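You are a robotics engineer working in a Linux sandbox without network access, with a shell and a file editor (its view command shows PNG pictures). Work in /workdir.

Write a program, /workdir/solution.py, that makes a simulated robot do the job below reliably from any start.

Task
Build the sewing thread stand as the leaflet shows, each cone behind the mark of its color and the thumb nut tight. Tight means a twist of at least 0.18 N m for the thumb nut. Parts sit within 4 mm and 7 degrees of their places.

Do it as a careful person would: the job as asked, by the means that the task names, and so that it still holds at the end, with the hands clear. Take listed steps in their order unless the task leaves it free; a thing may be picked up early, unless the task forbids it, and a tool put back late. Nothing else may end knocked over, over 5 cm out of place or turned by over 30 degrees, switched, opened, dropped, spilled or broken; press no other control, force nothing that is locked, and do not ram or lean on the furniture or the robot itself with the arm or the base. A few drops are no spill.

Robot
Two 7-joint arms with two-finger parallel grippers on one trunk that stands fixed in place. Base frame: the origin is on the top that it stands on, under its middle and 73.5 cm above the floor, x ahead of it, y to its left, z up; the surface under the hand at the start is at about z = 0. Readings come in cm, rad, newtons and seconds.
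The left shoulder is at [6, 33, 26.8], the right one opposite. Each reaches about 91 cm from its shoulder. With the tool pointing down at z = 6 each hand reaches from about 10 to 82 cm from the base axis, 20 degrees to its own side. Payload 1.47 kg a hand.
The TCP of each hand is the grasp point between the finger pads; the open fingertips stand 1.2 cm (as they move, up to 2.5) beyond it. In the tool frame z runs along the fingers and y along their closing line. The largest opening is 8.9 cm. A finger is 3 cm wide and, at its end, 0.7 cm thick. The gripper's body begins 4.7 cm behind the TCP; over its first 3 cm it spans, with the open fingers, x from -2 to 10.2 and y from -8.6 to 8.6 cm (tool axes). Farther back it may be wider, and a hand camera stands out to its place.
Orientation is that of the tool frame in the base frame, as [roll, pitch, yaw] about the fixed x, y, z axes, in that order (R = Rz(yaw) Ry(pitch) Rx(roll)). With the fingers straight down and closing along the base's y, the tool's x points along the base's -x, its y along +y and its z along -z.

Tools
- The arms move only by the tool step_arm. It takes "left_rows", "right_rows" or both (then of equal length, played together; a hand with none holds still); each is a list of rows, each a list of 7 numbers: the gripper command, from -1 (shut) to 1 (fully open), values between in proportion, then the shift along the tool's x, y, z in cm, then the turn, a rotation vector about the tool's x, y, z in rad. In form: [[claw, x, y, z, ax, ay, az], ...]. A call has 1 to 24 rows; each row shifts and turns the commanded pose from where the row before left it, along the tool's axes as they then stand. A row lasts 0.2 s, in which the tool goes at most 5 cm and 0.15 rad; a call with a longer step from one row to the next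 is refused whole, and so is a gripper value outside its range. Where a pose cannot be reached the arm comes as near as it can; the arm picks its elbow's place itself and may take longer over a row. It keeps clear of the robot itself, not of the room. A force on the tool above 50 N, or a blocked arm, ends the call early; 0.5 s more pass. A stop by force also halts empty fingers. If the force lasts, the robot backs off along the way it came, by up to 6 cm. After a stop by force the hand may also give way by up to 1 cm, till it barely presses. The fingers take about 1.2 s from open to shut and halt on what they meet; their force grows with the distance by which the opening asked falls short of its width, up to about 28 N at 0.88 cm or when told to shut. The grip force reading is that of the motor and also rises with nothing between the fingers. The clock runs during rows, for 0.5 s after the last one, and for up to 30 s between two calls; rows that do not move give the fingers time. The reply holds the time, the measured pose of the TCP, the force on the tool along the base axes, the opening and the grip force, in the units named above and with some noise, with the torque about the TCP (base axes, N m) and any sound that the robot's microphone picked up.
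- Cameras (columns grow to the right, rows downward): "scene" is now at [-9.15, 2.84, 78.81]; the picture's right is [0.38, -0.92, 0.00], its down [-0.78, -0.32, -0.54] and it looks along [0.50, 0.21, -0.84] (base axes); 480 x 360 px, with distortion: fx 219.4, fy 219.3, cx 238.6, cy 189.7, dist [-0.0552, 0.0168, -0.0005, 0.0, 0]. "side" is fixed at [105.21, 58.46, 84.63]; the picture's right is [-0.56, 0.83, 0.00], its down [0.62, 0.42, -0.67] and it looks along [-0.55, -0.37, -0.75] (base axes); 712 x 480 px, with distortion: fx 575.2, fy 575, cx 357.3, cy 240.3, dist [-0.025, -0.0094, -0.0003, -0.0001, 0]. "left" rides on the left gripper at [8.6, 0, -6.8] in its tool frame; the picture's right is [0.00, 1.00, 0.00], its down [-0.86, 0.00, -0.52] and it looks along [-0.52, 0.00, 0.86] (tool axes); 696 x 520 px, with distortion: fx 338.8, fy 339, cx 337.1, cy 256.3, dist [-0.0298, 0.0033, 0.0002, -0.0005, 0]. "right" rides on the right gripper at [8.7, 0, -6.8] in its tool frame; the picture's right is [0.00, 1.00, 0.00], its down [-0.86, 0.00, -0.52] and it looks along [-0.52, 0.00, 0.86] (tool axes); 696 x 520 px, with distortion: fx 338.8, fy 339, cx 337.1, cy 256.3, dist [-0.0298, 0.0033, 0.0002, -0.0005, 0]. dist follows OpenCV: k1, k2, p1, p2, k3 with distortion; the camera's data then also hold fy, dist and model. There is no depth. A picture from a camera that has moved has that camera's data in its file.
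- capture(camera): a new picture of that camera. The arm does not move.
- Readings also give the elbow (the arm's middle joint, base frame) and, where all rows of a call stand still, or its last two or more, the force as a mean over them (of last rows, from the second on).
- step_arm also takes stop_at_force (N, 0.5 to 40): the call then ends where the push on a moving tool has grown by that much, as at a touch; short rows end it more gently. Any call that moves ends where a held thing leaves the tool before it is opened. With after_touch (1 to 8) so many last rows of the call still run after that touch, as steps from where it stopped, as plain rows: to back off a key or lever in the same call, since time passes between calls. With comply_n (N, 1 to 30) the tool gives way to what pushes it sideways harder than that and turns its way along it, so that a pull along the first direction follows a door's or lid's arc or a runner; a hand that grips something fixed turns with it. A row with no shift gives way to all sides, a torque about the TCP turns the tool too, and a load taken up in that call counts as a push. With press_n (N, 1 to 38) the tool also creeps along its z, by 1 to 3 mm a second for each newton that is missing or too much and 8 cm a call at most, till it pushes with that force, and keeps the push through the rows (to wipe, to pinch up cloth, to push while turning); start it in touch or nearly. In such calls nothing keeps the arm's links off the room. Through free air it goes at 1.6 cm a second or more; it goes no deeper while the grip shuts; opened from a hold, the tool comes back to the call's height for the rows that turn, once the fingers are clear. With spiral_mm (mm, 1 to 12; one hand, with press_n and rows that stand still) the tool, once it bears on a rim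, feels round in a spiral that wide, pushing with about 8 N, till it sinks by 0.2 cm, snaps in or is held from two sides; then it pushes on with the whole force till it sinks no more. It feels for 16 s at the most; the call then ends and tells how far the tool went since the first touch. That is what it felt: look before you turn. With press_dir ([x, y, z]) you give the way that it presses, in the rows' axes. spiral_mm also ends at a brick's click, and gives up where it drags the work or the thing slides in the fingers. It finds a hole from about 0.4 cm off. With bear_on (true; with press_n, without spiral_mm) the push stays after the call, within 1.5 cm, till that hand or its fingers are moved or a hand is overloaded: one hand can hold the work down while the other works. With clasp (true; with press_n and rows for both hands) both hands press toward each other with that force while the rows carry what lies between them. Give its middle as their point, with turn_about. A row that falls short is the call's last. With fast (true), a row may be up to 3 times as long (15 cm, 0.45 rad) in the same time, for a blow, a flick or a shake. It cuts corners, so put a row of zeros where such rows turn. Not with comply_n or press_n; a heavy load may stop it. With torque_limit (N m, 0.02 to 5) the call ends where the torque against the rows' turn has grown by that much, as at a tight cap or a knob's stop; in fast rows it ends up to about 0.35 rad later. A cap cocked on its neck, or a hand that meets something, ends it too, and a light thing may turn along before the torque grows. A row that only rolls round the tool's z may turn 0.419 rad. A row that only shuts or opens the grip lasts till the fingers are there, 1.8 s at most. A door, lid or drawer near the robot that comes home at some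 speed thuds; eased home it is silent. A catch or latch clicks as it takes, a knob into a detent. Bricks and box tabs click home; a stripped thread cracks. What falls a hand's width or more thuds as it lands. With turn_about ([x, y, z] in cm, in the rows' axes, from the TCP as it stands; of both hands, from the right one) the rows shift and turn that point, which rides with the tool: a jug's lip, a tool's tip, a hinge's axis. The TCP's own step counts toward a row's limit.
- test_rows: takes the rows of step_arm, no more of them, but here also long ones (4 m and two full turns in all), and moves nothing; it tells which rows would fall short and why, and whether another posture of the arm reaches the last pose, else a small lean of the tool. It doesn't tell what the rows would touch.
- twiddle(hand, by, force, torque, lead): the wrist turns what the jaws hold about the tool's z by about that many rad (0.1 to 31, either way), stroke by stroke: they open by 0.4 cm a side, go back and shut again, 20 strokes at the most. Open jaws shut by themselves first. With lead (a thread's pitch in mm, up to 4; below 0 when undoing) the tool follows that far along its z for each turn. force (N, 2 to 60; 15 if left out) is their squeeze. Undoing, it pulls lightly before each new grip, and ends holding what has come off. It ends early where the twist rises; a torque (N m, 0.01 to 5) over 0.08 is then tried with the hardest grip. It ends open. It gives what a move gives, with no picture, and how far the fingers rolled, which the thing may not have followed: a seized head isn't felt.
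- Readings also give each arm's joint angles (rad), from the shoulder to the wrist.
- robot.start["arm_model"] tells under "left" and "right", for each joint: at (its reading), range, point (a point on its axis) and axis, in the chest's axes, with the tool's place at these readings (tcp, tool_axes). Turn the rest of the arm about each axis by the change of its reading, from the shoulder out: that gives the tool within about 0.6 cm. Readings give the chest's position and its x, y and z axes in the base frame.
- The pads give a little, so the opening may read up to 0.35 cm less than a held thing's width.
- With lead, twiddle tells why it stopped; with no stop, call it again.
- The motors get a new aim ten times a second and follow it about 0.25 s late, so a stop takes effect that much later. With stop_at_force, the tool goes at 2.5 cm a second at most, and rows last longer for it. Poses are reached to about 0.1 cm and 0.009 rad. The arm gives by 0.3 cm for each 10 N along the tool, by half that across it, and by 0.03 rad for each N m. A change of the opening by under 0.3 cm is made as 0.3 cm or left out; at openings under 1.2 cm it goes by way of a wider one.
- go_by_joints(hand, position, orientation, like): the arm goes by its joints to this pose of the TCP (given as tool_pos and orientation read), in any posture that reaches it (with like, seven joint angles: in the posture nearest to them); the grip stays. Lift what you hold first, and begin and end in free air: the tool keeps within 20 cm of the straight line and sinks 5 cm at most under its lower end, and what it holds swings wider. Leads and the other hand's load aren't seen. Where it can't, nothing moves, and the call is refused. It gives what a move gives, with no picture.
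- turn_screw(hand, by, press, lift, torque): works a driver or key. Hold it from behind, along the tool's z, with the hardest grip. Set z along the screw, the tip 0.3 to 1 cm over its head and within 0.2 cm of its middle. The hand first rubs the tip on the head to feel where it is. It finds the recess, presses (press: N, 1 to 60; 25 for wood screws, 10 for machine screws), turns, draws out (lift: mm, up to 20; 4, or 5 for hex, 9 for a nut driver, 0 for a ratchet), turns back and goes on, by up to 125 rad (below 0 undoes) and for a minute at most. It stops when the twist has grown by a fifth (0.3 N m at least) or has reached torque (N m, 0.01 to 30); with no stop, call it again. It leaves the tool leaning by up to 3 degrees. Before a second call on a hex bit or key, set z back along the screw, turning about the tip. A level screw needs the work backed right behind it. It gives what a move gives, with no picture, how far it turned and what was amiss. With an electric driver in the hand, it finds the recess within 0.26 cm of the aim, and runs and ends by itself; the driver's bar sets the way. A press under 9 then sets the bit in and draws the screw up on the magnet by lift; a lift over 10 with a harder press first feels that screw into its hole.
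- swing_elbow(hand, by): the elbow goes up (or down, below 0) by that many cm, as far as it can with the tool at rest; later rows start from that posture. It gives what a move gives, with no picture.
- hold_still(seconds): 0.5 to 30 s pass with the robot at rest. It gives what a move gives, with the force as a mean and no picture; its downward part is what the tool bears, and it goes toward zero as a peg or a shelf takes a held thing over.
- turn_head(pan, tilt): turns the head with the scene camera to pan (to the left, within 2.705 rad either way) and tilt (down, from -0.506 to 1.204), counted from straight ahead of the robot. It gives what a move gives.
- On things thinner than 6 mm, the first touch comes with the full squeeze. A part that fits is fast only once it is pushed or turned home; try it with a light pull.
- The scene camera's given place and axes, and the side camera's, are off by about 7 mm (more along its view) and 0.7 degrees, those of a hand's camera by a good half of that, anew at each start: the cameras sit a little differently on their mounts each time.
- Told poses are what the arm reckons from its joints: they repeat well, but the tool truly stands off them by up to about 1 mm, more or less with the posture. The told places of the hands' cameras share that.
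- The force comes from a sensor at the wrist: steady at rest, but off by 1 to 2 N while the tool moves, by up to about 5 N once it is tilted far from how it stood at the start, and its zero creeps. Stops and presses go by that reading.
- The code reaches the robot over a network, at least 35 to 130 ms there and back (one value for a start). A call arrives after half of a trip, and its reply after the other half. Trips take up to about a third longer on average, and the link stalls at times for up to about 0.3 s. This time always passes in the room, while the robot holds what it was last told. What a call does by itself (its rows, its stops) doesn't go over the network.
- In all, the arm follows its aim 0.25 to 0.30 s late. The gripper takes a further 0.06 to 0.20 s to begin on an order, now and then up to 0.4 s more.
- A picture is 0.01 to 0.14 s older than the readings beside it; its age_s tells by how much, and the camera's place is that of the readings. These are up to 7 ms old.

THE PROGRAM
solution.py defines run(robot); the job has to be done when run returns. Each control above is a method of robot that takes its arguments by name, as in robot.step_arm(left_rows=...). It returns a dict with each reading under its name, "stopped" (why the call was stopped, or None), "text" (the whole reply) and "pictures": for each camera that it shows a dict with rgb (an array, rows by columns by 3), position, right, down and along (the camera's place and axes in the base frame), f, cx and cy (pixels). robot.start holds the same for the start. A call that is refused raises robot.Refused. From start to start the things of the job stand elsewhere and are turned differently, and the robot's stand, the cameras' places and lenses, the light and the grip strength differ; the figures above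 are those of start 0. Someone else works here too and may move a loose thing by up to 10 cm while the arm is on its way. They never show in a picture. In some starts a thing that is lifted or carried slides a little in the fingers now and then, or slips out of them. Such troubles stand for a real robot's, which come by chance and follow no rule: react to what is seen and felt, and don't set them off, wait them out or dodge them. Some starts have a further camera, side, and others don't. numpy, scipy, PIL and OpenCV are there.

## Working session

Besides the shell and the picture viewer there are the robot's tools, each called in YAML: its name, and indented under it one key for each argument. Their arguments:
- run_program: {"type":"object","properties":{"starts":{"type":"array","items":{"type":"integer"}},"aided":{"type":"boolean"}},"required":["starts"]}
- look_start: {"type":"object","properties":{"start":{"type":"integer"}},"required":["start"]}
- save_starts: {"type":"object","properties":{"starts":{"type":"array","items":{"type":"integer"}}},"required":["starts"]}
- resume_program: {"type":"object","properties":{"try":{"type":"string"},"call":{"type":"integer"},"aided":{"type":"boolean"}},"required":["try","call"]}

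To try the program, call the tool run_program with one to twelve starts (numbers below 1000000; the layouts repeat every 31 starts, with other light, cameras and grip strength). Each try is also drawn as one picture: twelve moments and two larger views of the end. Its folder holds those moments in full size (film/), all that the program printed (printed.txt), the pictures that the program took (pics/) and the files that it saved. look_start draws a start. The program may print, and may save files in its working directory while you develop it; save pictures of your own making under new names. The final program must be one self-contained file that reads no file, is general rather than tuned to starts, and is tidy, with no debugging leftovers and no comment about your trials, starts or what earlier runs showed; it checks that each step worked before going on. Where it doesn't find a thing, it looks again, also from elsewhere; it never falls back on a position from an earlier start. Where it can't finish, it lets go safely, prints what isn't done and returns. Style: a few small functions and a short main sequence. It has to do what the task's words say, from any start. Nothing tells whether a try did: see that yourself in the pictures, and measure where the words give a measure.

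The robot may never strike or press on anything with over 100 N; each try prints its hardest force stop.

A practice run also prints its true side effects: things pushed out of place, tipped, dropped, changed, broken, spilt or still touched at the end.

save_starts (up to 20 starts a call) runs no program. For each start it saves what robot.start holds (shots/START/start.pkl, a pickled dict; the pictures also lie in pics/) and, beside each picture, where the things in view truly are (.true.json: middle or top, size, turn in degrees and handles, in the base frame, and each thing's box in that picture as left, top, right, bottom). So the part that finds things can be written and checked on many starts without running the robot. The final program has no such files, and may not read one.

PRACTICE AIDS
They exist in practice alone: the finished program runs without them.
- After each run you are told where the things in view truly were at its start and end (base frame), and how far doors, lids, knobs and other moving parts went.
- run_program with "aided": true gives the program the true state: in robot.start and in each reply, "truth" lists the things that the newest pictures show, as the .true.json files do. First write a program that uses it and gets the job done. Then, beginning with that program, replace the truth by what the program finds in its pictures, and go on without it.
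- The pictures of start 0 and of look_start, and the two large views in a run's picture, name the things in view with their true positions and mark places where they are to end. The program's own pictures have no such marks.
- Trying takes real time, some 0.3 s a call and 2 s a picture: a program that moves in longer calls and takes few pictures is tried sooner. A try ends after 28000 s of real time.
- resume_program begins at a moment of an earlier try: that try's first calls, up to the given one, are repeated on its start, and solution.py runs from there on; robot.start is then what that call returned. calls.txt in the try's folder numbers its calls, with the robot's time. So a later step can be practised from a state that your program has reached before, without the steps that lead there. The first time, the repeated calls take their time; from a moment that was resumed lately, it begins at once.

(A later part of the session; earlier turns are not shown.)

```bash
cd /workdir && cat src/c_vision.py src/d_search.py
```

```text
# ------------------------------------------------------------------ vision

DIRECTIONS = 8
RANDOM = np.random.default_rng(0)


class View:
    """A picture from a hand camera, with its edges and the hand as it stood."""

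    def __init__(self, picture, tool, mount, gap):
        self.lens = np.array([[picture["f"], 0, picture["cx"]],
                              [0, picture["fy"], picture["cy"]], [0, 0, 1]])
        rgb = cv2.undistort(picture["rgb"].astype(np.float32), self.lens, np.array(picture["dist"]))
        self.rgb = cv2.GaussianBlur(rgb, (0, 0), 0.7)
        self.tool, self.mount = tool, mount
        self.hand = Thing("hand", hand_shape(round(gap, 1)), tool)
        self.find_edges()

    def find_edges(self):
        dx, dy = (cv2.Sobel(self.rgb, cv2.CV_32F, *order) / 8 for order in ((1, 0), (0, 1)))
        self.contrast = np.hypot(dx, dy).max(-1)
        self.faint = max(1.5, 2.5 * np.median(self.contrast))
        self.across = np.arctan2(2 * (dx * dy).sum(-1), (dx * dx - dy * dy).sum(-1))
        self.use_edges(cv2.Canny((16 * dx).astype(np.int16), (16 * dy).astype(np.int16),
                                 16 * self.faint, 32 * self.faint, L2gradient=True) > 0)

    def use_edges(self, edge):
        """For each direction, the distance from an edge that runs that way, in tenths of a pixel."""
        blanks = (~edge | (np.cos(self.across - 2 * np.pi * k / DIRECTIONS) < 0.75) for k in range(DIRECTIONS))
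        self.edge, self.edge_distance = edge, np.array([
            cv2.convertScaleAbs(cv2.distanceTransform(blank.astype(np.uint8), cv2.DIST_L2, 3), alpha=10)
            for blank in blanks])
        self.edge_distance[:, [0, -1]] = self.edge_distance[:, :, [0, -1]] = 255

    def covered_by(self, things):
        """Which pixels the things cover."""
        mask = np.zeros(self.edge.shape, np.uint8)
        for thing in things:
            for solid in thing.shape.solids:
                rims = np.vstack([solid.outline(height, 0.3)[0] for height in (0, 1)])
                if apply(inv(self.camera) @ thing.pose, rims)[:, 2].min() > 2:
                    cv2.fillConvexPoly(mask, cv2.convexHull(self.project(thing.pose, rims).astype(np.int32)), 1)
        return cv2.dilate(mask, np.ones((7, 7))) > 0

    def unexplained(self, parts, bare_views):
        """This view without the edges of known parts and those that the bare bench has, too."""
        edge = self.edge & ~self.covered_by([self.hand, *parts])
        for bare in sorted(bare_views, key=lambda view: norm(view.camera - self.camera))[:1]:
            old, new = ((view.lens @ (inv(view.camera) @ shift(z=BOARD_TOP))[:3, [0, 1, 3]]) for view in (bare, self))
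            before = cv2.warpPerspective(bare.contrast, new @ inv(old), edge.shape[::-1])
            edge &= self.contrast > 1.5 * cv2.dilate(before, np.ones((5, 5)))
        view = copy(self)
        view.use_edges(edge)
        return view

    @property
    def camera(self):
        return self.tool @ self.mount

    def eye(self, pose):
        """Where the camera is in the frame of `pose`."""
        return ((self.camera[:3, 3] - pose[..., :3, 3])[..., None, :] @ pose[..., :3, :3])[..., 0, :]

    def project(self, pose, points):
        seen = apply(inv(self.camera) @ pose, points) @ self.lens.T
        return seen[..., :2] / seen[..., 2:].clip(0.1)

    def trace(self, shape, pose, which):
        """Pixels of a shape's edge points, and the unit normals there."""
        points, ways = shape.edges(self.eye(pose), which)
        pixels = self.project(pose, points)
        along = self.project(pose, points + 0.01 * ways) - pixels + 1e-12
        return pixels, along[..., ::-1] * [1, -1] / norm(along, axis=-1, keepdims=True)

    def shows(self, pose, points, others):
        """Which points lie in the picture and behind neither the hand nor other things."""
        pixels = self.project(pose, points)
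        free = ((pixels > 6) & (pixels < np.array(self.rgb.shape[1::-1]) - 6)).all(-1)
        for other in [self.hand, *others]:
            free &= ~other.shape.hides(apply(inv(other.pose) @ pose, points), self.eye(other.pose), 0.06)
        return free

    def visible_edges(self, shape, pose, others=()):
        points, _ = shape.edges(self.eye(pose))
        free = self.shows(pose, points, others) & ~shape.hides(points, self.eye(pose), -0.03)
        return np.flatnonzero(free & (apply(pose, points)[:, 2] > -0.3))

    def closeness(self, shape, poses, which, tolerance):
        """For each pose and edge point: 1 on a matching edge, 0 beyond `tolerance` pixels."""
        pixels, normals = self.trace(shape, poses, which)
        way = np.rint(np.arctan2(normals[..., 1], normals[..., 0]) * DIRECTIONS / np.pi)
        column, row = np.moveaxis(np.rint(pixels).clip(0, np.array(self.rgb.shape[1::-1]) - 1), -1, 0)
        distance = self.edge_distance[way.astype(int) % DIRECTIONS, row.astype(int), column.astype(int)]
        return (1 - distance / (10 * tolerance)).clip(0)

    def sample(self, pixels):
        where = np.moveaxis(pixels, -1, 0)[::-1]
        return np.stack([map_coordinates(self.rgb[..., k], where, order=1, mode="nearest")
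                         for k in range(3)], -1)

    def snap(self, shape, pose, which, reach):
        """The edge that each edge point meets within `reach` pixels: place, normal, found or not."""
        pixels, normals = self.trace(shape, pose, which)
        steps = np.arange(-reach - 1.5, reach + 1.6, 0.25)
        line = self.sample(pixels[:, None] + steps[:, None] * normals[:, None])
        slope, steps = norm(line[:, 4:] - line[:, :-4], axis=-1) / np.sqrt(3), steps[2:-2]
        peak = (slope[:, 4:-4] >= slope[:, 2:-6]) & (slope[:, 4:-4] >= slope[:, 6:-2])
        merit = peak * np.sqrt(slope[:, 4:-4]) * np.exp(-0.7 * (steps[4:-4] / reach) ** 2)
        best = merit.argmax(1) + 4
        top = slope[np.arange(len(best)), best]
        weight = (slope - 0.7 * top[:, None]).clip(1e-9) * (np.abs(steps - steps[best, None]) < 1.1)
        offset = weight @ steps / weight.sum(1)
        return pixels + offset[:, None] * normals, normals, peak.any(1) & (top > self.faint)


def misses(view, shape, poses, which, targets, normals):
    """By how many pixels the edge points miss the edges that they were snapped to."""
    points, _ = shape.edges(view.eye(poses), which)
    return ((view.project(poses, points) - targets) * normals).sum(-1)


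def snap_all(shape, pose, views, others, reach):
    """For each view: its edge points that meet an edge, with those edges."""
    matches = []
    for view in views:
        which = view.visible_edges(shape, pose, others)
        targets, normals, found = view.snap(shape, pose, which, reach)
        matches.append((which[found], targets[found], normals[found]))
    return matches


def support(shape, pose, views, others=()):
    """The share of a shape's visible outline that the pictures show."""
    hits = [view.closeness(shape, pose, view.visible_edges(shape, pose, others), 1.5) > 0
            for view in views]
    return sum(map(np.sum, hits)) / max(sum(map(len, hits)), 0.2 * len(views) * len(shape.rows))


def is_in_sight(shape, pose, views, others):
    """Whether enough of a shape is in view to tell if it is there."""
    return np.mean([len(view.visible_edges(shape, pose, others)) for view in views]) > 0.2 * len(shape.rows)


def locate(shape, views, guess, slack, others=(), pivot=None):
    """The pose near `guess` that fits the pictures best.

    `slack` is how far it is likely off, as a step in the frame `pivot`, or in its own.
    """
    pivot = guess if pivot is None else pivot
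    slack = np.array(slack, float)

    def pose_at(steps):
        return pivot @ frame(steps * slack) @ inv(pivot) @ guess

    step = np.zeros(6)
    for scale, tolerance in ((1.0, 7), (0.5, 4.5), (0.25, 3), (0.12, 2.5)):
        steps = step + np.r_[np.zeros((1, 6)), scale * RANDOM.normal(size=(400, 6))]
        poses = pose_at(steps)
        near = np.hstack([view.closeness(shape, poses, thin(view.visible_edges(shape, poses[0], others)),
                                         tolerance) for view in views])
        step = steps[np.argmax(near.sum(1) / (near.shape[1] + 1) - 0.004 * (steps ** 2).sum(1))]
    for reach in (3.0, 2.0, 1.5, 1.5):
        matches = snap_all(shape, pose_at(step), views, others, reach)
        for _ in range(3):
            poses = pose_at(step + 0.01 * np.r_[np.zeros((1, 6)), np.eye(6)])
            off = np.hstack([misses(view, shape, poses, *match) for view, match in zip(views, matches)])
            slopes = (off[1:] - off[0]) / 0.01
            weighted = slopes * 0.5 / (1 + (3 * off[0] / reach) ** 2)
            step = step - np.linalg.solve(weighted @ slopes.T + np.eye(6), weighted @ off[0] + step)
    return pose_at(step)


def thin(which, most=70):
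    return which[(spread(most) * len(which)).astype(int)] if len(which) > most else which


# ---------------------------------------------------------- finding things

def standing(heights=(0, BOARD_TOP), yaws=(0,)):
    return [shift(z=z) @ turn(z=yaw) for z in heights for yaw in yaws]


def resting(shape, tilt):
    """A tilted shape that rests on the level of its frame, its middle over the origin."""
    pose = tilt @ shift(z=-shape.height / 2)
    return shift(z=-apply(pose, shape.skin)[:, 2].min()) @ pose


def tumbled(shape, yaw_step, tilts, rolls=(np.eye(4),)):
    """How a shape may come to lie on the table, the board or the foot."""
    lies = [resting(shape, turn(y=tilt) @ roll) for tilt in tilts for roll in rolls]
    levels = standing((0, BOARD_TOP, BOARD_TOP + PLATE_TOP), range(0, 360, yaw_step))
    return [level @ lie for level in levels for lie in lies]


class Search(NamedTuple):
    """How a kind of thing is looked for."""
    shape: Shape
    rests: list          # how it may stand
    pitch: float         # of the grid of places
    slack: tuple         # how far a place on that grid may be off
    least: float         # support that a match needs
    fallen: list = ()    # how it may lie
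    sway: tuple = ()     # by how much it may be turned from that
    twins: tuple = (0,)  # turns about its axis after which it looks much the same
    left_end: int = 44   # of the grid


ASKEW = [shift(z=0.7) @ turn(z=yaw) @ turn(x=19) for yaw in range(0, 360, 45)]
SEARCHES = {
    "leaflet": Search(LEAFLET, [shift(z=0.5) @ turn(z=yaw) @ turn(x=LEAFLET_SLOPE) for yaw in range(132, 229, 4)],
                      1.5, (1, 1, 0.5, 0.02, 0.04, 0.04), 0.55, left_end=16),
    "board": Search(BOARD, standing([0], range(0, 360, 3)), 2.0, (1.2, 1.2, 0.1, 0.002, 0.002, 0.03), 0.35),
    "foot": Search(FOOT, standing([BOARD_TOP], range(0, 360, 6)), 1.2, (0.7, 0.7, 0.5, 0.02, 0.02, 0.06), 0.55),
    "cone": Search(CONE, standing() + ASKEW, 0.7, (0.4, 0.4, 0.3, 0.1, 0.1, 0), 0.62,
                   tumbled(CONE, 12, (0, 20, 45, 65, 80, 95, 110, 130, 180)), (0.12, 0.12, 0)),
    "guide": Search(GUIDE, standing([2.1], range(0, 180, 5)), 0.9, (0.6, 0.4, 0.4, 0.03, 0.02, 0.05), 0.55,
                    tumbled(GUIDE, 6, (0, 6, 13, 22, 32, 43), [turn(x=x) for x in (0, 40, -40, 90)]),
                    (0.3, 0.06, 0.05)),
    "mast": Search(MAST, standing([BOARD_TOP], range(0, 180, 15)), 0.6, (0.3, 0.3, 0.2, 0.02, 0.02, 0.1), 0.45,
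                   tumbled(MAST, 6, (60, 70, 79, 87, 95, 103, 112), [turn(z=z) for z in (0, 90)]),
                   (0.06, 0.06, 0.25), twins=(0, 90)),
    "holder": Search(HOLDER, standing() + ASKEW, 0.6, (0.4, 0.4, 0.4, 0.15, 0.15, 0), 0.58,
                     tumbled(HOLDER, 18, (0, 20, 42, 66, 90, 114, 140, 180)), (0.18, 0.18, 0)),
    "nut": Search(NUT, standing(), 0.5, (0.3, 0.3, 0.3, 0.06, 0.06, 0), 0.62,
                  tumbled(NUT, 24, (0, 30, 60, 90, 120, 150, 180)), (0.22, 0.22, 0)),
    "spindle": Search(SPINDLE, standing([BOARD_TOP]), 0.35, (0.2, 0.2, 0.1, 0.02, 0.02, 0), 0.42,
                      tumbled(SPINDLE, 8, (45, 60, 71, 81, 90)), (0.07, 0.07, 0))}


def middle(thing):
    return (thing.pose @ shift(z=thing.shape.height / 2))[:3, 3]


def is_taken(points, things):
    """Which points lie within one of the things; the board's cups and blocks hold parts."""
    inside = [other.shape.distance(apply(inv(other.pose), np.atleast_2d(points))) < 0.1
              for other in things if other.name != "board"]
    return np.any(inside + [np.zeros(len(np.atleast_2d(points)), bool)], 0)


def grid(search):
    return np.array([(x, y, 0) for x in np.arange(-2, 98, search.pitch)
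                     for y in np.arange(-14, search.left_end, search.pitch)])


def sweep(search, views, spots, rests, spacing=2.0):
    """Of all ways to rest on all spots the likeliest poses, `spacing` apart, the best first."""
    poses = (np.float32(frame(np.c_[spots, 0 * spots]))[:, None] @ np.float32(rests)).reshape(-1, 4, 4)
    shape, eye, fallen = search.shape, np.array([3.0, 3.0, 30.0]), rests is search.fallen
    usual = np.flatnonzero(fallen | ~shape.hides(shape.edges(eye)[0], eye, -0.03))
    for count, keep in ((17, 20000), (60, 4000)):
        scores = np.hstack([
            [view.closeness(shape, chunk, thin(usual, count), 1.5 + 6 * search.pitch).mean(1) for view in views]
            for chunk in np.array_split(poses, len(poses) // 2000 + 1)])
        poses = poses[np.argsort(-np.sort(scores, 0)[-3 - 2 * fallen:].sum(0))[:keep]]
    best = []
    while len(poses) and len(best) < 30:
        best.append(poses[0].astype(float))
        poses = poses[norm((poses - poses[0])[:, :3], axis=1) @ [0, 0, 2 * fallen, 1] > spacing]
    return best


def standing_poses(search, views, known):
    """Where a thing seems to stand as it usually does, the likeliest place first."""
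    spots = grid(search)
    poses = sweep(search, views, spots[~is_taken(spots + [0, 0, 1.5], known)], search.rests)
    return [pose for pose in poses if not is_taken(middle(Thing("", search.shape, pose)), known)]


def busy_spots(search, views):
    """The spots round which most edges gather."""
    spots, heat = grid(search), 0
    for view in views:
        density = cv2.GaussianBlur(view.edge.astype(np.float32), (0, 0), 9)
        heat += np.sqrt(map_coordinates(density, view.project(shift(z=2.0), spots).T[::-1], order=0))
    return spots[np.argsort(-heat)[:500000 // len(search.fallen)]]


def fit_to(views, name, guess, known, fallen=False):
    """The thing near a guess that the views show best, and their support; 0 if it cannot be there."""
    search = SEARCHES[name]
    slack = (*[0.6 * search.pitch] * 3, *search.sway) if fallen else search.slack
    pivot = guess @ shift(z=fallen * search.shape.height / 2)
    poses = [locate(search.shape, views, guess @ turn(z=twin), slack, known, pivot) for twin in search.twins]
    seen, pose = max(((support(search.shape, pose, views, known), pose) for pose in poses), key=lambda fit: fit[0])
    thing = Thing(name, search.shape, pose)
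    skin = apply(thing.pose, thing.shape.skin)
    sunk = -min([0] + [other.shape.solids[0].distance(apply(inv(other.pose), skin)).min()
                       for other in known if name in KINDS and other.name not in KINDS])
    doubled = any(norm(middle(other) - middle(thing)) < 1.8 for other in known if other.name == name)
    thing.pose = shift(z=sunk) @ thing.pose
    return thing, 0 if sunk > 0.45 or doubled else seen


def pick(fits, count, least):
    """Of fits (thing, quality), up to `count` good ones at different places, the best first."""
    found = []
    for thing, quality in sorted(fits, key=lambda fit: -fit[1]):
        if len(found) < count and quality > least and all(norm(middle(other) - middle(thing)) > 1.8 for other in found):
            found.append(thing)
    return found


def find(name, count, views, known):
    """Up to `count` things of one name that stand as usual, apart from those already known."""
    guesses = standing_poses(SEARCHES[name], views, known)[:2 * count + 3]
    return pick([fit_to(views, name, pose, known) for pose in guesses], count, SEARCHES[name].least)


def fit_fallen(name, views, news, guesses, known):
    """Fits of a part that may lie in any way; matches in `news`, the unexplained edges, count twice."""
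    fits = [fit_to(views, name, pose, known, fallen=True) for pose in guesses]
    return [(thing, (quality + 2 * support(thing.shape, thing.pose, news, known)) / 3)
            for thing, quality in fits if quality > 0 and not is_taken(middle(thing), known)]


def calibrate(views, poses):
    """The camera's true mount and the foot's pose, from the foot's pose as each view shows it."""
    def unpack(x):
        return views[0].mount @ frame(x[:6]), poses[0] @ frame(x[6:])

    def errors(x):
        mount, foot = unpack(x)
        as_seen = views[0].mount @ inv(mount)
        return np.hstack([0.5 * x[:3], 30 * x[3:6]] + [
            misses(view, FOOT, view.tool @ as_seen @ inv(view.tool) @ foot, *match)
            for view, match in zip(views, matches)])

    matches = [snap_all(FOOT, pose, [view], (), 1.5)[0] for view, pose in zip(views, poses)]
    rough = least_squares(errors, np.zeros(12)).x
    return unpack(least_squares(errors, rough, loss="cauchy", f_scale=0.4).x)


HUES = {"red": 3.0, "yellow": 48.0, "blue": 222.0}


def name_colours(samples):
    """A different colour name for each set of RGB samples."""
    def mismatch(rgb, colour):
        hue = cv2.cvtColor(np.median(rgb, 0).astype(np.float32)[None, None], cv2.COLOR_RGB2HSV)[0, 0, 0]
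        return abs((hue - HUES[colour] + 180) % 360 - 180)

    return min(permutations(HUES, len(samples)), key=lambda names: sum(map(mismatch, samples, names)))


def colours_at(views, pose, points, others=()):
    return np.vstack([view.sample(view.project(pose, points)[view.shows(pose, points, others)]) for view in views])
```

```bash
cd /workdir && cat src/e_arm.py src/f_plan.py
```

```text
# ----------------------------------------------------------------- the arms

FULL_GAP = 8.9


class Arm:
    """One arm: its readings, its kinematics and its moves."""

    def __init__(self, robot, side):
        self.robot, self.side, self.state = robot, side, robot.start
        model = robot.start["arm_model"][side]
        chest = pose_from(robot.start["chest position"], robot.start["chest axes"])
        self.points = apply(chest, np.array(model["point"]))
        self.axes = model["axis"] / norm(model["axis"], axis=1, keepdims=True) @ chest[:3, :3].T
        self.model_joints, self.model_tool = np.array(model["at"]), chest @ pose_from(model["tcp"], model["tool_axes"])
        self.limits = np.array(model["range"]) + [0.06, -0.06]
        camera = robot.start["pictures"][side]
        self.mount = inv(self.pose) @ pose_from(camera["position"], [camera[k] for k in ("right", "down", "along")])
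        self.opening, self.held, self.in_hand = FULL_GAP, None, None
        self.approach, self.snags = self.pose, []    # where it last came in from, and where that went wrong

    @property
    def pose(self):
        axes = Rotation.from_euler("xyz", self.state[self.side + "_orientation"]).as_matrix()
        return pose_from(self.state[self.side + "_tool_pos"], axes.T)

    @property
    def gap(self):
        return self.state[self.side + "_finger_gap"]

    @property
    def joints(self):
        return np.array(self.state[self.side + "_joint angles"])

    def forward(self, joints):
        """The tool's pose, and a point and the axis of each joint."""
        turns = Rotation.from_rotvec(self.axes * (joints - self.model_joints)[:, None]).as_matrix()
        moved, offset, points, axes = np.eye(3), np.zeros(3), [], []
        for point, axis, rotation in zip(self.points, self.axes, turns):
            points.append(moved @ point + offset)
            axes.append(moved @ axis)
            offset, moved = offset + moved @ (point - rotation @ point), moved @ rotation
        return pose_from(offset, moved.T) @ self.model_tool, np.array(points), np.array(axes)

    def elbow_up(self, pose):
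        """A rough posture for a pose."""
        wrist = pose[:3, 3] - 18 * pose[:3, 2] - self.points[0]
        reach = np.clip(norm(wrist[:2]), 20, 70)
        joints = np.array([np.arctan2(wrist[1], wrist[0]) * self.axes[0, 2],
                           (reach - 45) / 28, 0, 3.4 - reach / 32, 0, 1.2, 0])
        tool, _, axes = self.forward(joints)
        joints[6] = np.arctan2(*(pose[:3, 0] @ tool[:3, [1, 0]])) * np.sign(axes[6] @ tool[:3, 2])
        return joints

    def solve(self, pose, near=None):
        """Joint angles for a pose, near the given ones or else with the elbow up; None if there are none."""
        joints, ease = self.elbow_up(pose) if near is None else near, np.array([1, 1, 0.15, 1, 1, 1, 1])
        for _ in range(25):
            tool, points, axes = self.forward(joints)
            error = np.r_[(pose - tool)[:3, 3] / 30, step_of(pose @ inv(tool))[3:]]
            if np.abs(error).max() < 5e-4:
                return joints
            slopes = np.r_[np.cross(axes, tool[:3, 3] - points).T / 30, axes.T] * ease
            change = ease * (slopes.T @ np.linalg.solve(slopes @ slopes.T + 1e-4 * np.eye(6), error))
            joints = np.clip(joints + change / max(1, 2 * np.abs(change).max()), *self.limits.T)
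        return None

    def links(self, joints):
        """Points along the arm from the elbow to the hand."""
        tool, points, _ = self.forward(joints)
        knots = [points[3], points[4], *apply(tool, np.array([[0, 0, -25], [0, 0, -17]]))]
        return np.vstack([np.linspace(a, b, n) for a, b, n in zip(knots, knots[1:], (10, 3, 3))])

    def order(self, control, **arguments):
        """Call a control and take in its readings; tells why the call was stopped, if it was."""
        try:
            self.state = getattr(self.robot, control)(**arguments)
        except self.robot.Refused as refusal:
            raise NoWay(f"the {self.side} arm refused a move: {refusal}") from None
        if self.held:
            self.held.pose = self.pose @ self.in_hand
            if self.gap < 0.2:
                thing, self.held = self.held, None
                raise Lost(f"the {thing.name} slipped out", thing)
        return self.state["stopped"]

    def hold(self, thing, in_hand):
        self.held, self.in_hand = thing, in_hand
        thing.pose = self.pose @ in_hand

    def swing(self, pose, joints):
        """Go by the joints, through free air."""
        angles = Rotation.from_matrix(pose[:3, :3]).as_euler("xyz")
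        if self.order("go_by_joints", hand=self.side, position=pose[:3, 3].tolist(),
                      orientation=angles.tolist(), like=joints.tolist()):
            raise Setback(f"the {self.side} arm was stopped on its way")

    def follow(self, poses, force=None):
        """Go through the poses, one to a row; tells why it stopped early, if it did."""
        rows = [[self.claw(), *step_of(inv(a) @ b).tolist()] for a, b in zip([self.pose, *poses], poses)]
        guard = {"stop_at_force": force} if force else {}
        for first in range(0, len(rows), 24):
            if self.order("step_arm", **{self.side + "_rows": rows[first:first + 24]}, **guard):
                return self.state["stopped"]
        return None

    def slide(self, pose, pace=2.0, force=None):
        """Go in a straight line, `pace` cm a row."""
        return self.follow(line(self.pose, pose, pace)[1:], force)

    def carry(self, start, end):
        """Take the tool gently along the way that it has when the joints go from `start` to `end`."""
        way = [self.forward(joints)[0] for joints in np.linspace(start, end, 11)]
        count = max(len(line(a, b, 0.25, 0.01)) for a, b in zip(way, way[1:])) + 1
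        if self.follow([self.forward(joints)[0] for joints in np.linspace(start, end, count + 1)[1:]]):
            raise Setback(f"the {self.side} arm was stopped on its way")
        sag = self.forward(end)[1][3, 2] - self.forward(self.joints)[1][3, 2]
        if sag > 5:
            self.order("swing_elbow", hand=self.side, by=float(sag))

    def claw(self):
        return float(2 * self.opening / FULL_GAP - 1)

    def grip(self, opening):
        self.opening = min(opening, FULL_GAP)
        self.order("step_arm", **{self.side + "_rows": [[self.claw(), 0, 0, 0, 0, 0, 0]]})

    def look(self):
        self.order("hold_still", seconds=0.5)
        return View(self.robot.capture(camera=self.side)["pictures"][self.side], self.pose, self.mount, self.gap)


def pose_from(position, axes):
    pose = np.eye(4)
    u, _, v = np.linalg.svd(np.transpose(axes))
    pose[:3, :3], pose[:3, 3] = u @ v, position
    return pose


def line(start, end, spacing, angle=0.08):
    """Poses in a straight line from `start` to `end`, at most `spacing` and `angle` apart."""
    step = step_of(inv(start) @ end)
    count = int(max(norm(step[:3]) / spacing, norm(step[3:]) / angle)) + 1
    return list(start @ frame(np.linspace(0, 1, count + 1)[:, None] * step))


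# ----------------------------------------------------------------- planning

def crowding(points, margins, obstacles):
    """Near 0 in free space; infinite where a point is nearer to a thing than its margin."""
    total, margins = 0.0, np.broadcast_to(margins, len(points))
    for thing in obstacles:
        local = apply(inv(thing.pose), points)
        near = thing.shape.bounds.distance(local) < 4 * margins
        room = np.min(thing.shape.distance(local[near]) / margins[near], initial=4.0)
        if room < 1:
            return np.inf
        total += room ** -2 - 1 / 16
    return total


def swept(poses, skin):
    return np.vstack([apply(pose, skin) for pose in poses])


def hand_crowding(poses, gap, obstacles):
    skin = hand_shape(round(min(gap, FULL_GAP), 1)).skin
    margins = np.interp(skin[:, 2], [-8, -1.5], [0.8, 0.2])
    return crowding(swept(poses, skin), np.tile(margins, len(poses)), obstacles)


def strain(arm, pose, obstacles):
    """How awkward a pose is for the arm; infinite if it is out of reach or blocked."""
    joints = arm.solve(pose)
    if joints is None:
        return np.inf
    to_limit = np.abs(arm.limits - joints[:, None]).min(1)
    awkward = np.exp(-4 * to_limit).sum() + np.exp(-6 * abs(joints[5])) + np.exp(4 * (0.45 - joints[3]))
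    awkward += sum(8 * np.exp(-0.5 * apart(snag, pose, 8)) for snag in arm.snags)
    return awkward + abs(joints[2]) + 0.3 * crowding(arm.links(joints), 6.0, obstacles)


def grasp_pose(grip, lean):
    """The tool's pose in the part's frame."""
    cos, sin = np.cos(np.radians(lean)), np.sin(np.radians(abs(lean)))
    past_axis = 1.1 * min(abs(lean) / 45, 1) * cos + 0.4 * sin if grip.bite is None else grip.bite - 1.5 * abs(cos)
    tips = shift(np.sign(lean) * past_axis - grip.along, 0, grip.tips + 1.5 * sin)
    return grip.base @ tips @ hand_turn(0, lean) @ shift(z=-fingertip(grip.width))


def backed_off(pose):
    return shift(z=3.5) @ pose @ shift(z=-6.5)


def hovering(pose, depth, side):
    """Above and beside a place, so that the camera sees it past the held part."""
    across = pose[:3, 1]
    ahead = np.cross([0, 0, 1], across)
    return shift(*(3.5 * side * across - 4.0 * ahead + [0, 0, depth + 2.0])) @ pose


def best_of(arm, options, gap, obstacles):
    """Of options (result, the tool's way), the one with most room and ease, and its cost."""
    costs = [hand_crowding([pose for leg in zip(way, way[1:]) for pose in line(*leg, 2.5)], gap, obstacles)
             if np.isfinite(hand_crowding(way[-1:], gap, obstacles)) else np.inf for _, way in options]
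    best = None, np.inf
    for k in np.argsort(costs):
        cost = costs[k]
        for pose in options[k][1][::-1]:
            cost += strain(arm, pose, obstacles) / len(options[k][1]) if cost < best[1] else 0
        if cost < best[1]:
            best = options[k][0], cost
    return best


class Goal(NamedTuple):
    """Where a part is to go."""
    places: Callable    # gives for a grip the poses that will do
    depth: float        # how far it goes straight down to them
    slants: tuple = (0,)    # by which the fingers may be askew, so that they turn the part as they close


class Plan(NamedTuple):
    """How a part is taken."""
    grip: Grip
    opening: float
    heading: np.ndarray    # a turn after which the part looks the same, and the grip's slant
    grasp: np.ndarray      # the tool's pose in the part's frame after that turn


def plan_take(arm, thing, grasp, opening, obstacles, slant=0):
    """The turn of the part's frame with which to apply a grasp, and its cost."""
    options, pads = [], grasp @ shift(z=fingertip(opening) - 0.5)
    for heading in KINDS[thing.name].turns @ pads @ turn(x=slant) @ inv(pads):
        tool = thing.pose @ heading @ grasp
        if tool[2, 2] < -0.3:
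            options.append((heading, [backed_off(tool), tool, shift(z=3.0) @ tool, tool]))
    return best_of(arm, options, opening, obstacles)


def plan_put(arm, thing, grip, grasp, goal, obstacles):
    """The place for a part with the tool's pose to look at it from, and the cost."""
    options = []
    for place, side in product(goal.places(grip), (1, -1)):
        tool = place @ grasp
        hover, over = hovering(tool, goal.depth, side), shift(z=goal.depth + 1.0) @ tool
        if tool[2, 2] < 0.3 and np.isfinite(
                crowding(swept(line(hover, over, 2.0) @ inv(grasp), thing.shape.skin), 0.5, obstacles)):
            options.append(((place, hover), [hover, over, tool, backed_off(tool), tool]))
    return best_of(arm, options, grip.width + 1.4, obstacles)


def plan_carry(arm, thing, goal, obstacles):
    """A plan with which the arm can both take the thing and bring it to the goal, or None."""
    best, least, rank = None, np.inf, 0
    others = [other for other in obstacles if other is not thing]
    for slant, spare, grip in product(goal.slants, (2.0, 0.9), KINDS[thing.name].grips):
        for lean in grip.leans if goal.places(grip) and not (slant and spare > 1) else ():
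            if least < 0.25 * rank + 0.6:
                return best
            dip = ((grip.width + spare) / 2 + 0.75) * np.sin(np.radians(abs(slant)))
            grasp = grasp_pose(grip, lean) @ shift(z=min(0, 0.15 - dip))
            heading, cost = plan_take(arm, thing, grasp, grip.width + spare, others, slant)
            if cost < least:
                cost += 0.25 * rank + plan_put(arm, thing, grip, grasp, goal, others)[1]
            if cost < least:
                best, least = Plan(grip, grip.width + spare, heading, grasp), cost
            rank += 1
    return best


def carried_skin(arm):
    """Points on the hand and what it holds, in the tool frame."""
    load = [apply(arm.in_hand, arm.held.shape.skin)] if arm.held else []
    return np.vstack([hand_shape(round(arm.gap, 1)).skin[::2], *load])


def way_is_clear(arm, start, end, margins, obstacles):
    """Whether hand and arm keep their margins when the joints go from `start` to `end`."""
    skin = carried_skin(arm)
    return all(np.isfinite(crowding(apply(arm.forward(joints)[0], skin), margins[0], obstacles)
                           + crowding(arm.links(joints), margins[1], obstacles))
               for joints in np.linspace(start, end, 4 + int(25 * np.abs(end - start).max()))[1:])


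def raised(arm, pose, joints, height, margins, obstacles):
    """A stop over a pose at which hand and load are above `height`, or None."""
    rise = max(0, height - apply(pose, carried_skin(arm))[:, 2].min())
    outward = (pose[:3, 3] - arm.points[0])[:2]
    to_mid_reach = outward / norm(outward) * np.sign(45 - norm(outward))
    for high in (shift(*pull * to_mid_reach, rise) @ pose for pull in (0, 6, 12, 18)):
        high_joints = arm.solve(high, joints)
        if high_joints is not None and way_is_clear(arm, joints, high_joints, margins, obstacles):
            return high, high_joints
    return None


def detours(arm, first, second):
    """Stops beside the way between two others, well within the table's edge."""
    side = np.cross((second[0] - first[0])[:3, 3], [0, 0, 1]) + 1e-9
    for offset, share in product((5, -5, 10, -10), (0.5, 0.75)):
        near = first[1] + share * (second[1] - first[1])
        pose = shift(*offset * side / norm(side)) @ arm.forward(near)[0]
        joints = arm.solve(pose, near)
        if joints is not None and pose[1, 3] < 26:
            yield [(pose, joints)]


def plan_route(arm, goal, obstacles):
    """Stops (pose, joints) from where the tool is to `goal`; a load stays low and goes round what it can."""
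    usual, last = arm.solve(arm.pose), (goal, arm.solve(goal))
    here = arm.pose, usual if arm.held and usual is not None and abs(usual - arm.joints)[6] < 2 else arm.joints
    for height in (5, 8, 11, 14, 20, 27, 33)[0 if arm.held else 4:] if last[1] is not None else ():
        second = raised(arm, *last, height, (0.35, 5.5), obstacles)
        first = raised(arm, *here, height, (0.35, 5.5), obstacles) or raised(arm, *here, height, (0.1, 4.0), obstacles)
        for between in chain([[]], detours(arm, first, second) if height < 14 else []) if first and second else ():
            stops = [first, *between, second]
            if all(way_is_clear(arm, a[1], b[1], (1.7 if height < 14 else 1.2, 5.5), obstacles)
                   for a, b in zip(stops, stops[1:])):
                return [here, *stops, last]
    raise NoWay("no clear way for the arm")


def travel(arm, stops):
    for (_, start), (pose, joints) in zip(stops, stops[1:]):
        if arm.held and apart(arm.pose, pose, 20) > 1.0:
            arm.carry(start, joints)
        if apart(arm.pose, pose, 20) > 1.0:
            arm.swing(pose, joints)
```

```bash
cd /workdir && cat src/g_bench.py src/h_handle.py
```

```text
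# ---------------------------------------------------------------- the bench

# The camera's places for a survey: x, y, z, and the hand's heading and lean.
SURVEY = [(50, 17, 40, 90, 18), (28, 20, 39, 80, 15), (22, 15, 38, 0, 18), (26, 17, 37, -80, 20),
          (50, 18, 36, -90, 35), (72, 17, 37, -70, 25), (76, 12, 37, 0, 24), (73, 19, 37, 60, 20),
          (50, 15, 37, 0, 25)]
# The hand's headings and leans for close views.
ANGLES = [(100, -5), (-10, 50), (-100, -5), (0, -5), (70, 45), (-70, 45), (150, 25), (-150, 25)]
COUNTS = {"cone": 3, "guide": 1, "mast": 1, "holder": 3, "nut": 1, "spindle": 3}


class Bench:
    """What is known of the things on the bench."""

    def __init__(self, robot):
        self.arm, self.other_arm = Arm(robot, "left"), Arm(robot, "right")
        self.fixed = [Thing("table", TABLE, np.eye(4)), Thing("trunk", TRUNK, np.eye(4))]
        self.fixed += [Thing("pillar", PILLAR, shift(*arm.points[0, :2])) for arm in (self.arm, self.other_arm)]
        self.leaflet = self.board = self.foot = None
        self.loose, self.fitted, self.steps = [], {}, []
        self.bare_views = []                  # of the first survey, with the parts blanked out
        self.grip = self.taken_from = self.lifted_to = None    # of the part that was taken last

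    @property
    def parts(self):
        return [*self.fitted.values(), *self.loose]

    @property
    def things(self):
        return self.fixed + [thing for thing in (self.leaflet, self.board, self.foot) if thing] + self.parts

    def around(self, thing):
        return [other for other in self.things if other is not thing]

    def missing(self, name):
        return COUNTS[name] - sum(part.name == name for part in self.parts)

    def forget(self, thing):
        self.loose = [part for part in self.loose if part is not thing]
        self.fitted = {step: part for step, part in self.fitted.items() if part is not thing}

    def move_foot(self, pose):
        for thing in self.fitted.values():
            thing.pose = pose @ inv(self.foot.pose) @ thing.pose
        self.foot.pose = pose


def park(arm):
    """Lift an idle arm and draw it back to its own side."""
    high = shift(z=max(0, 40 - arm.pose[2, 3])) @ arm.pose
    aside = high.copy()
    aside[:3, 3] = 30, arm.points[0, 1], 42
    for pose in (high, aside):
        if arm.slide(pose, pace=4.0):
            raise Setback(f"the {arm.side} arm could not be parked")


def views_from(bench, poses, most=None):
    """Views from those of the tool's poses that the arm can get to."""
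    views = []
    for pose in poses:
        with suppress(NoWay):
            travel(bench.arm, plan_route(bench.arm, pose, bench.around(bench.arm.held)))
            views.append(bench.arm.look())
        if len(views) == most:
            break
    if not views:
        raise NoWay("no place to look from")
    return views


def views_round(bench, point, distance, most):
    """Views of a point from several sides."""
    back = shift(*-(bench.arm.mount @ shift(z=distance))[:3, 3] - [0, 0, 2])
    return views_from(bench, [shift(*point) @ hand_turn(*angles) @ back for angles in ANGLES], most)


def views_of_foot(bench, distance, most):
    return views_round(bench, (bench.foot.pose @ shift(0, -1.5, PLATE_TOP))[:3, 3], distance, most)


def overview(bench, scatter):
    """Views of the whole bench, from places up to `scatter` cm off the usual ones."""
    places = SURVEY + scatter * RANDOM.uniform(-1, 1, (len(SURVEY), 5)) * [1, 1, 0.3, 5, 1.5]
    return views_from(bench, [shift(x, y, z) @ hand_turn(heading, lean) @ shift(*-bench.arm.mount[:3, 3])
                              for x, y, z, heading, lean in places])


def first_sight_of_foot(views):
    """The foot's pose from single views, which need not yet agree."""
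    for view in views:
        for foot in find("foot", 1, [view], []):
            if len(view.visible_edges(FOOT, foot.pose)) > 0.7 * len(FOOT.rows):
                return foot.pose
    raise Setback("the foot was not found")


def calibrate_on_foot(bench, views, guess):
    """Correct the camera's mount so that all views agree on the foot."""
    sights = [(view, locate(FOOT, [view], guess, (0.7, 0.7, 0.7, 0.02, 0.02, 0.02))) for view in views
              if len(view.visible_edges(FOOT, guess)) > 0.5 * len(FOOT.rows)]
    sights = [(view, pose) for view, pose in sights if support(FOOT, pose, [view]) > 0.55]
    if len(sights) < 3:
        raise Setback("the foot was seen too seldom")
    mount, pose = calibrate(*zip(*sights))
    for view in views:
        view.mount = mount
    if np.mean([support(FOOT, pose, [view]) > 0.5 for view, _ in sights]) < 0.7:
        raise Setback("the views of the foot do not agree")
    bench.arm.mount, bench.foot = mount, Thing("foot", FOOT, pose)


def follow_foot(bench, views):
    """Correct the foot's pose, if it is still about where it was."""
    others = bench.around(bench.foot)
    pose = locate(FOOT, views, bench.foot.pose, (0.25, 0.25, 0.04, 0.002, 0.002, 0.015), others)
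    found = support(FOOT, pose, views, others) > 0.35
    if found:
        bench.move_foot(pose)
    return found


def find_furniture(bench, views):
    """The leaflet and the parts board."""
    for name in ("leaflet", "board"):
        found = find(name, 1, views, [])
        if not found and not getattr(bench, name):
            raise Setback(f"the {name} was not found")
        setattr(bench, name, found[0] if found else getattr(bench, name))


def colour_cones(bench, views):
    thread = np.vstack([rod(1.5, 1.3, 2.0, 5.0).outline(height, 0.4)[0] for height in (0, 0.5, 1)])
    samples = {cone: colours_at(views, cone.pose, thread, bench.around(cone))
               for cone in bench.parts if cone.name == "cone" and cone is not bench.arm.held}
    seen = {cone: rgb for cone, rgb in samples.items() if len(rgb)}
    for cone, colour in zip(seen, name_colours(list(seen.values()))):
        cone.colour = colour


def hunt(bench, name, views):
    """Look for a part that has fallen or been moved, and check likely places from close by."""
    def unexplained(some_views):
        return [view.unexplained(bench.parts, bench.bare_views) for view in some_views]

    search, known, news = SEARCHES[name], bench.things, unexplained(views)
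    guesses = standing_poses(search, views, known)[:3] + sweep(search, news, busy_spots(search, news), search.fallen)[:12]
    for hint in pick(fit_fallen(name, views, news, guesses, known), 3, 0.15):
        close = views_round(bench, middle(hint), 25, 3)
        news, spots = unexplained(close), grid(search)
        guesses = sweep(search, news, spots[norm((spots - middle(hint))[:, :2], axis=1) < 3], search.fallen, 0.7)
        fits = fit_fallen(name, close, news, [hint.pose, *guesses[:16]], known)
        fits += fit_fallen(name, close, news, 4 * [best.pose for best in pick(fits, 1, 0.3)], known)
        found = pick(fits, 1, 0.45)
        if found:
            return found
    return []


def get_ready(bench):
    """Calibrate the camera on the foot and list what is on the bench; gives the marks' colours."""
    park(bench.other_arm)
    bench.arm.grip(FULL_GAP)
    views = overview(bench, 2 if bench.foot else 0)
    bench.loose = []
    calibrate_on_foot(bench, views, first_sight_of_foot(views))
    find_furniture(bench, views)
    for name, count in COUNTS.items():
        bench.loose += find(name, count, views, bench.things)
    colour_cones(bench, views)
    more = views + views_of_foot(bench, 21, 6)
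    calibrate_on_foot(bench, more, bench.foot.pose)
    for thing in bench.loose:
        thing.pose = locate(thing.shape, more, thing.pose, np.divide(SEARCHES[thing.name].slack, 2), bench.around(thing))
    for view in views:
        view.contrast[view.covered_by(bench.loose)] = 0
    bench.bare_views = views
    spots = [np.array([[x + dx, MARK_Y, PLATE_TOP] for dx in (-0.7, 0, 0.7)]) for x in BOSSES]
    return name_colours([colours_at(more, bench.foot.pose, points) for points in spots])


# ------------------------------------------------------ taking and putting

STANDING, LYING, ANY_WAY = 45, 135, 180    # tilts at which a part is set aside


def go_to(bench, pose):
    bench.arm.approach = pose
    travel(bench.arm, plan_route(bench.arm, pose, bench.around(bench.arm.held)))


def sight(bench, views, thing, slack):
    """See from close views that a thing is still there, and correct its pose."""
    search, others = SEARCHES[thing.name], bench.around(thing)
    if not is_in_sight(thing.shape, thing.pose, views, others):
        return
    pose = locate(thing.shape, views, thing.pose, np.array(slack) * np.sign(search.slack), others)
    if support(thing.shape, pose, views, others) < 0.8 * search.least:
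        raise Lost(f"the {thing.name} is not where it was", thing)
    thing.pose = pose


def reach_for(bench, thing, grasp, opening):
    """Bring the open fingers round a thing, looking at it before and on arrival."""
    arm = bench.arm
    arm.grip(opening)
    go_to(bench, backed_off(thing.pose @ grasp))
    sight(bench, [arm.look()], thing, (0.22, 0.22, 0.12, 0.02, 0.02, 0.02))
    goal = thing.pose @ grasp
    arm.slide(goal, pace=0.5, force=8)
    if norm((arm.pose - goal)[:3, 3]) > 0.4:
        raise Setback(f"the hand did not get to the {thing.name}")
    sight(bench, [arm.look()], thing, (0.12, 0.12, 0.08, 0.01, 0.01, 0.02))


def take(bench, thing, plan):
    arm, grip = bench.arm, plan.grip
    reach_for(bench, thing, plan.heading @ plan.grasp, plan.opening)
    thing.pose = thing.pose @ plan.heading
    bench.forget(thing)
    bench.loose.append(thing)
    bench.grip, bench.taken_from = grip, thing.pose
    if grip.bite is not None and grip.bite < 0.3:
        arm.slide(arm.pose @ shift(z=0.35), pace=0.1, force=3)
    arm.grip(0)
    closed = arm.gap
    if abs(closed - grip.width) > 0.45:
        raise Setback(f"the fingers did not close on the {thing.name}")
    arm.hold(thing, between_pads(inv(arm.pose) @ thing.pose, inv(plan.grasp)))
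    lift_clear(bench)
    bench.lifted_to = arm.pose
    if arm.gap < closed - 0.2:
        put_back(bench)
        raise Setback(f"the {thing.name} slid in the fingers as it was lifted")


def between_pads(seen, planned):
    """Flat pads keep of a part's offset from the planned grasp only what lies in their plane."""
    return frame(step_of(seen @ inv(planned)) * [1, 0, 1, 0, 1, 0]) @ planned


def lift_clear(bench):
    """Lift the held part straight up till it is clear of everything."""
    arm, thing = bench.arm, bench.arm.held
    for rise in np.arange(0.0, 12.0):
        if np.isfinite(crowding(apply(shift(z=rise) @ thing.pose, thing.shape.skin), 1.0, bench.around(thing))):
            break
    if arm.slide(shift(z=rise + 0.5) @ arm.pose, pace=0.6, force=15):
        let_go(arm)
        raise Setback(f"the {thing.name} did not come up")


def check_grip(bench, view):
    """Measure how the part now sits in the fingers; its weight may have drawn it down or turned it."""
    arm, thing = bench.arm, bench.arm.held
    others, across = bench.around(thing), arm.pose[:3, 1]
    pads = pose_from((arm.pose @ shift(z=fingertip(arm.gap) - 0.8))[:3, 3], [np.cross(across, [0, 0, 1]), across, [0, 0, 1]])
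    guesses = [(0.0, (0.04, 0.02, 0.04, 0.004, 0.008, 0.004), 0.0), (0.0, (0.05, 0.03, 0.2, 0.005, 0.05, 0.005), 0.08)]
    guesses += [(drop, (0.06 + 0.1 * drop, 0.03, 0.3, 0.005, 0.15, 0.005), 0.16 + 0.03 * drop) for drop in (0.0, 0.5, 1.0, 1.5, 2.0, 2.5)]
    fits = []
    for drop, slack, doubt in guesses:
        pose = locate(thing.shape, [view], shift(z=-drop) @ thing.pose, slack, others, pads)
        fits.append((support(thing.shape, pose, [view], others) - doubt, pose))
    quality, pose = max(fits, key=lambda fit: fit[0])
    if quality < 0.7 * SEARCHES[thing.name].least:
        raise Setback(f"the {thing.name} is not seen in the hand")
    arm.hold(thing, inv(arm.pose) @ pose)


def centre_on(arm, pose):
    """Bring the held part to a pose, its underside as exactly as the arm can."""
    if arm.slide(pose @ inv(arm.in_hand), pace=0.5, force=6):
        raise Setback(f"the {arm.held.name} bumped into something")
    for _ in range(2):
        error = (pose - arm.held.pose)[:2, 3]
        if norm(error) < 0.05:
            break
        arm.slide(shift(*0.7 * error) @ arm.pose)


def height_over(arm, pose):
    return (arm.held.pose - pose)[2, 3]


def lower_to(arm, pose, pace, force):
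    """Lower the held part till it touches; tells how far it stays above `pose`."""
    arm.slide(shift(*(pose - arm.held.pose)[:3, 3] - [0, 0, 0.35]) @ arm.pose, pace, force)
    return height_over(arm, pose)


def let_go(arm):
    """Open the fingers and draw the hand back."""
    arm.held = None
    arm.grip(arm.gap + 1.4)
    if arm.slide(backed_off(arm.pose), pace=0.5, force=10):
        raise Setback("the hand caught on something")


def hover_by(bench, goal):
    """Carry the held part to beside its goal; gives the pose to put it there in."""
    arm, thing = bench.arm, bench.arm.held
    plan, _ = plan_put(arm, thing, bench.grip, inv(arm.in_hand), goal, bench.around(thing))
    if plan is None:
        raise NoWay(f"no way to put the {thing.name} down")
    place, hover = plan
    go_to(bench, hover)
    return place


def set_down(bench, goal):
    arm = bench.arm
    place = hover_by(bench, goal)
    arm.slide(shift(z=goal.depth + 2.0) @ place @ inv(arm.in_hand), pace=0.5, force=6)
    lower_to(arm, shift(z=-0.4) @ place, 0.25, 4)
    let_go(arm)


def put_back(bench):
    """Put the held part down again as it was picked up."""
    if apart(bench.arm.pose, bench.lifted_to, 20) > 1.0:
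        go_to(bench, bench.lifted_to)
    lower_to(bench.arm, bench.taken_from, 0.25, 4)
    let_go(bench.arm)


def free_spots(bench, thing, away_from):
    """Three places on the board for a thing: roomy, near it and away from another thing."""
    spots = [bench.board.pose @ shift(x, y, BOARD_TOP) for x in range(-30, 31, 3) for y in range(-8, 9, 2)]
    points = np.array([spot[:3, 3] for spot in spots])
    room = np.min([other.shape.distance(apply(inv(other.pose), points + [0, 0, 3 if other is bench.board else 0.7]))
                   * (2 if other is bench.board else 1) for other in bench.around(thing) if other.name != "table"], 0)
    merit = room.clip(None, 8) + 0.3 * norm(points - middle(away_from), axis=1).clip(None, 14) \
        - 0.05 * norm(points - middle(thing), axis=1)
    return [spots[k] for k in np.argsort(-merit)[:7:3]]


def aside(bench, thing, away_from, most_tilt):
    """The goal of setting a thing down on a free spot, tilted by `most_tilt` degrees at the most."""
    spots = free_spots(bench, thing, away_from)

    def places(grip):
        tilts = [tilt @ inv(grip.base) for tilt in grip.tilts]
        rests = [resting(thing.shape, tilt) for tilt in tilts if tilt_between(tilt, np.eye(4)) <= most_tilt]
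        return [spot @ shift(z=0.4) @ yaw @ rest for spot in spots for yaw in ROUND[::2] for rest in rests]

    return Goal(places, 0.0, (0, 10, -10, 18, -18) if most_tilt == ANY_WAY else (0,))


def set_aside(bench, thing, away_from):
    """Move a thing to a free spot, standing if that can be; tells whether there was a way."""
    for goal in (aside(bench, thing, away_from, tilt) for tilt in (STANDING, LYING, ANY_WAY)):
        plan = plan_carry(bench.arm, thing, goal, bench.things)
        if plan:
            take(bench, thing, plan)
            set_down(bench, goal)
            return True
    return False


def put_away(bench):
    """Get the held part out of the hand: onto a free spot, or else back where it came from."""
    for tilt in (STANDING, LYING, ANY_WAY):
        with suppress(NoWay):
            return set_down(bench, aside(bench, bench.arm.held, bench.arm.held, tilt))
    return put_back(bench)
```

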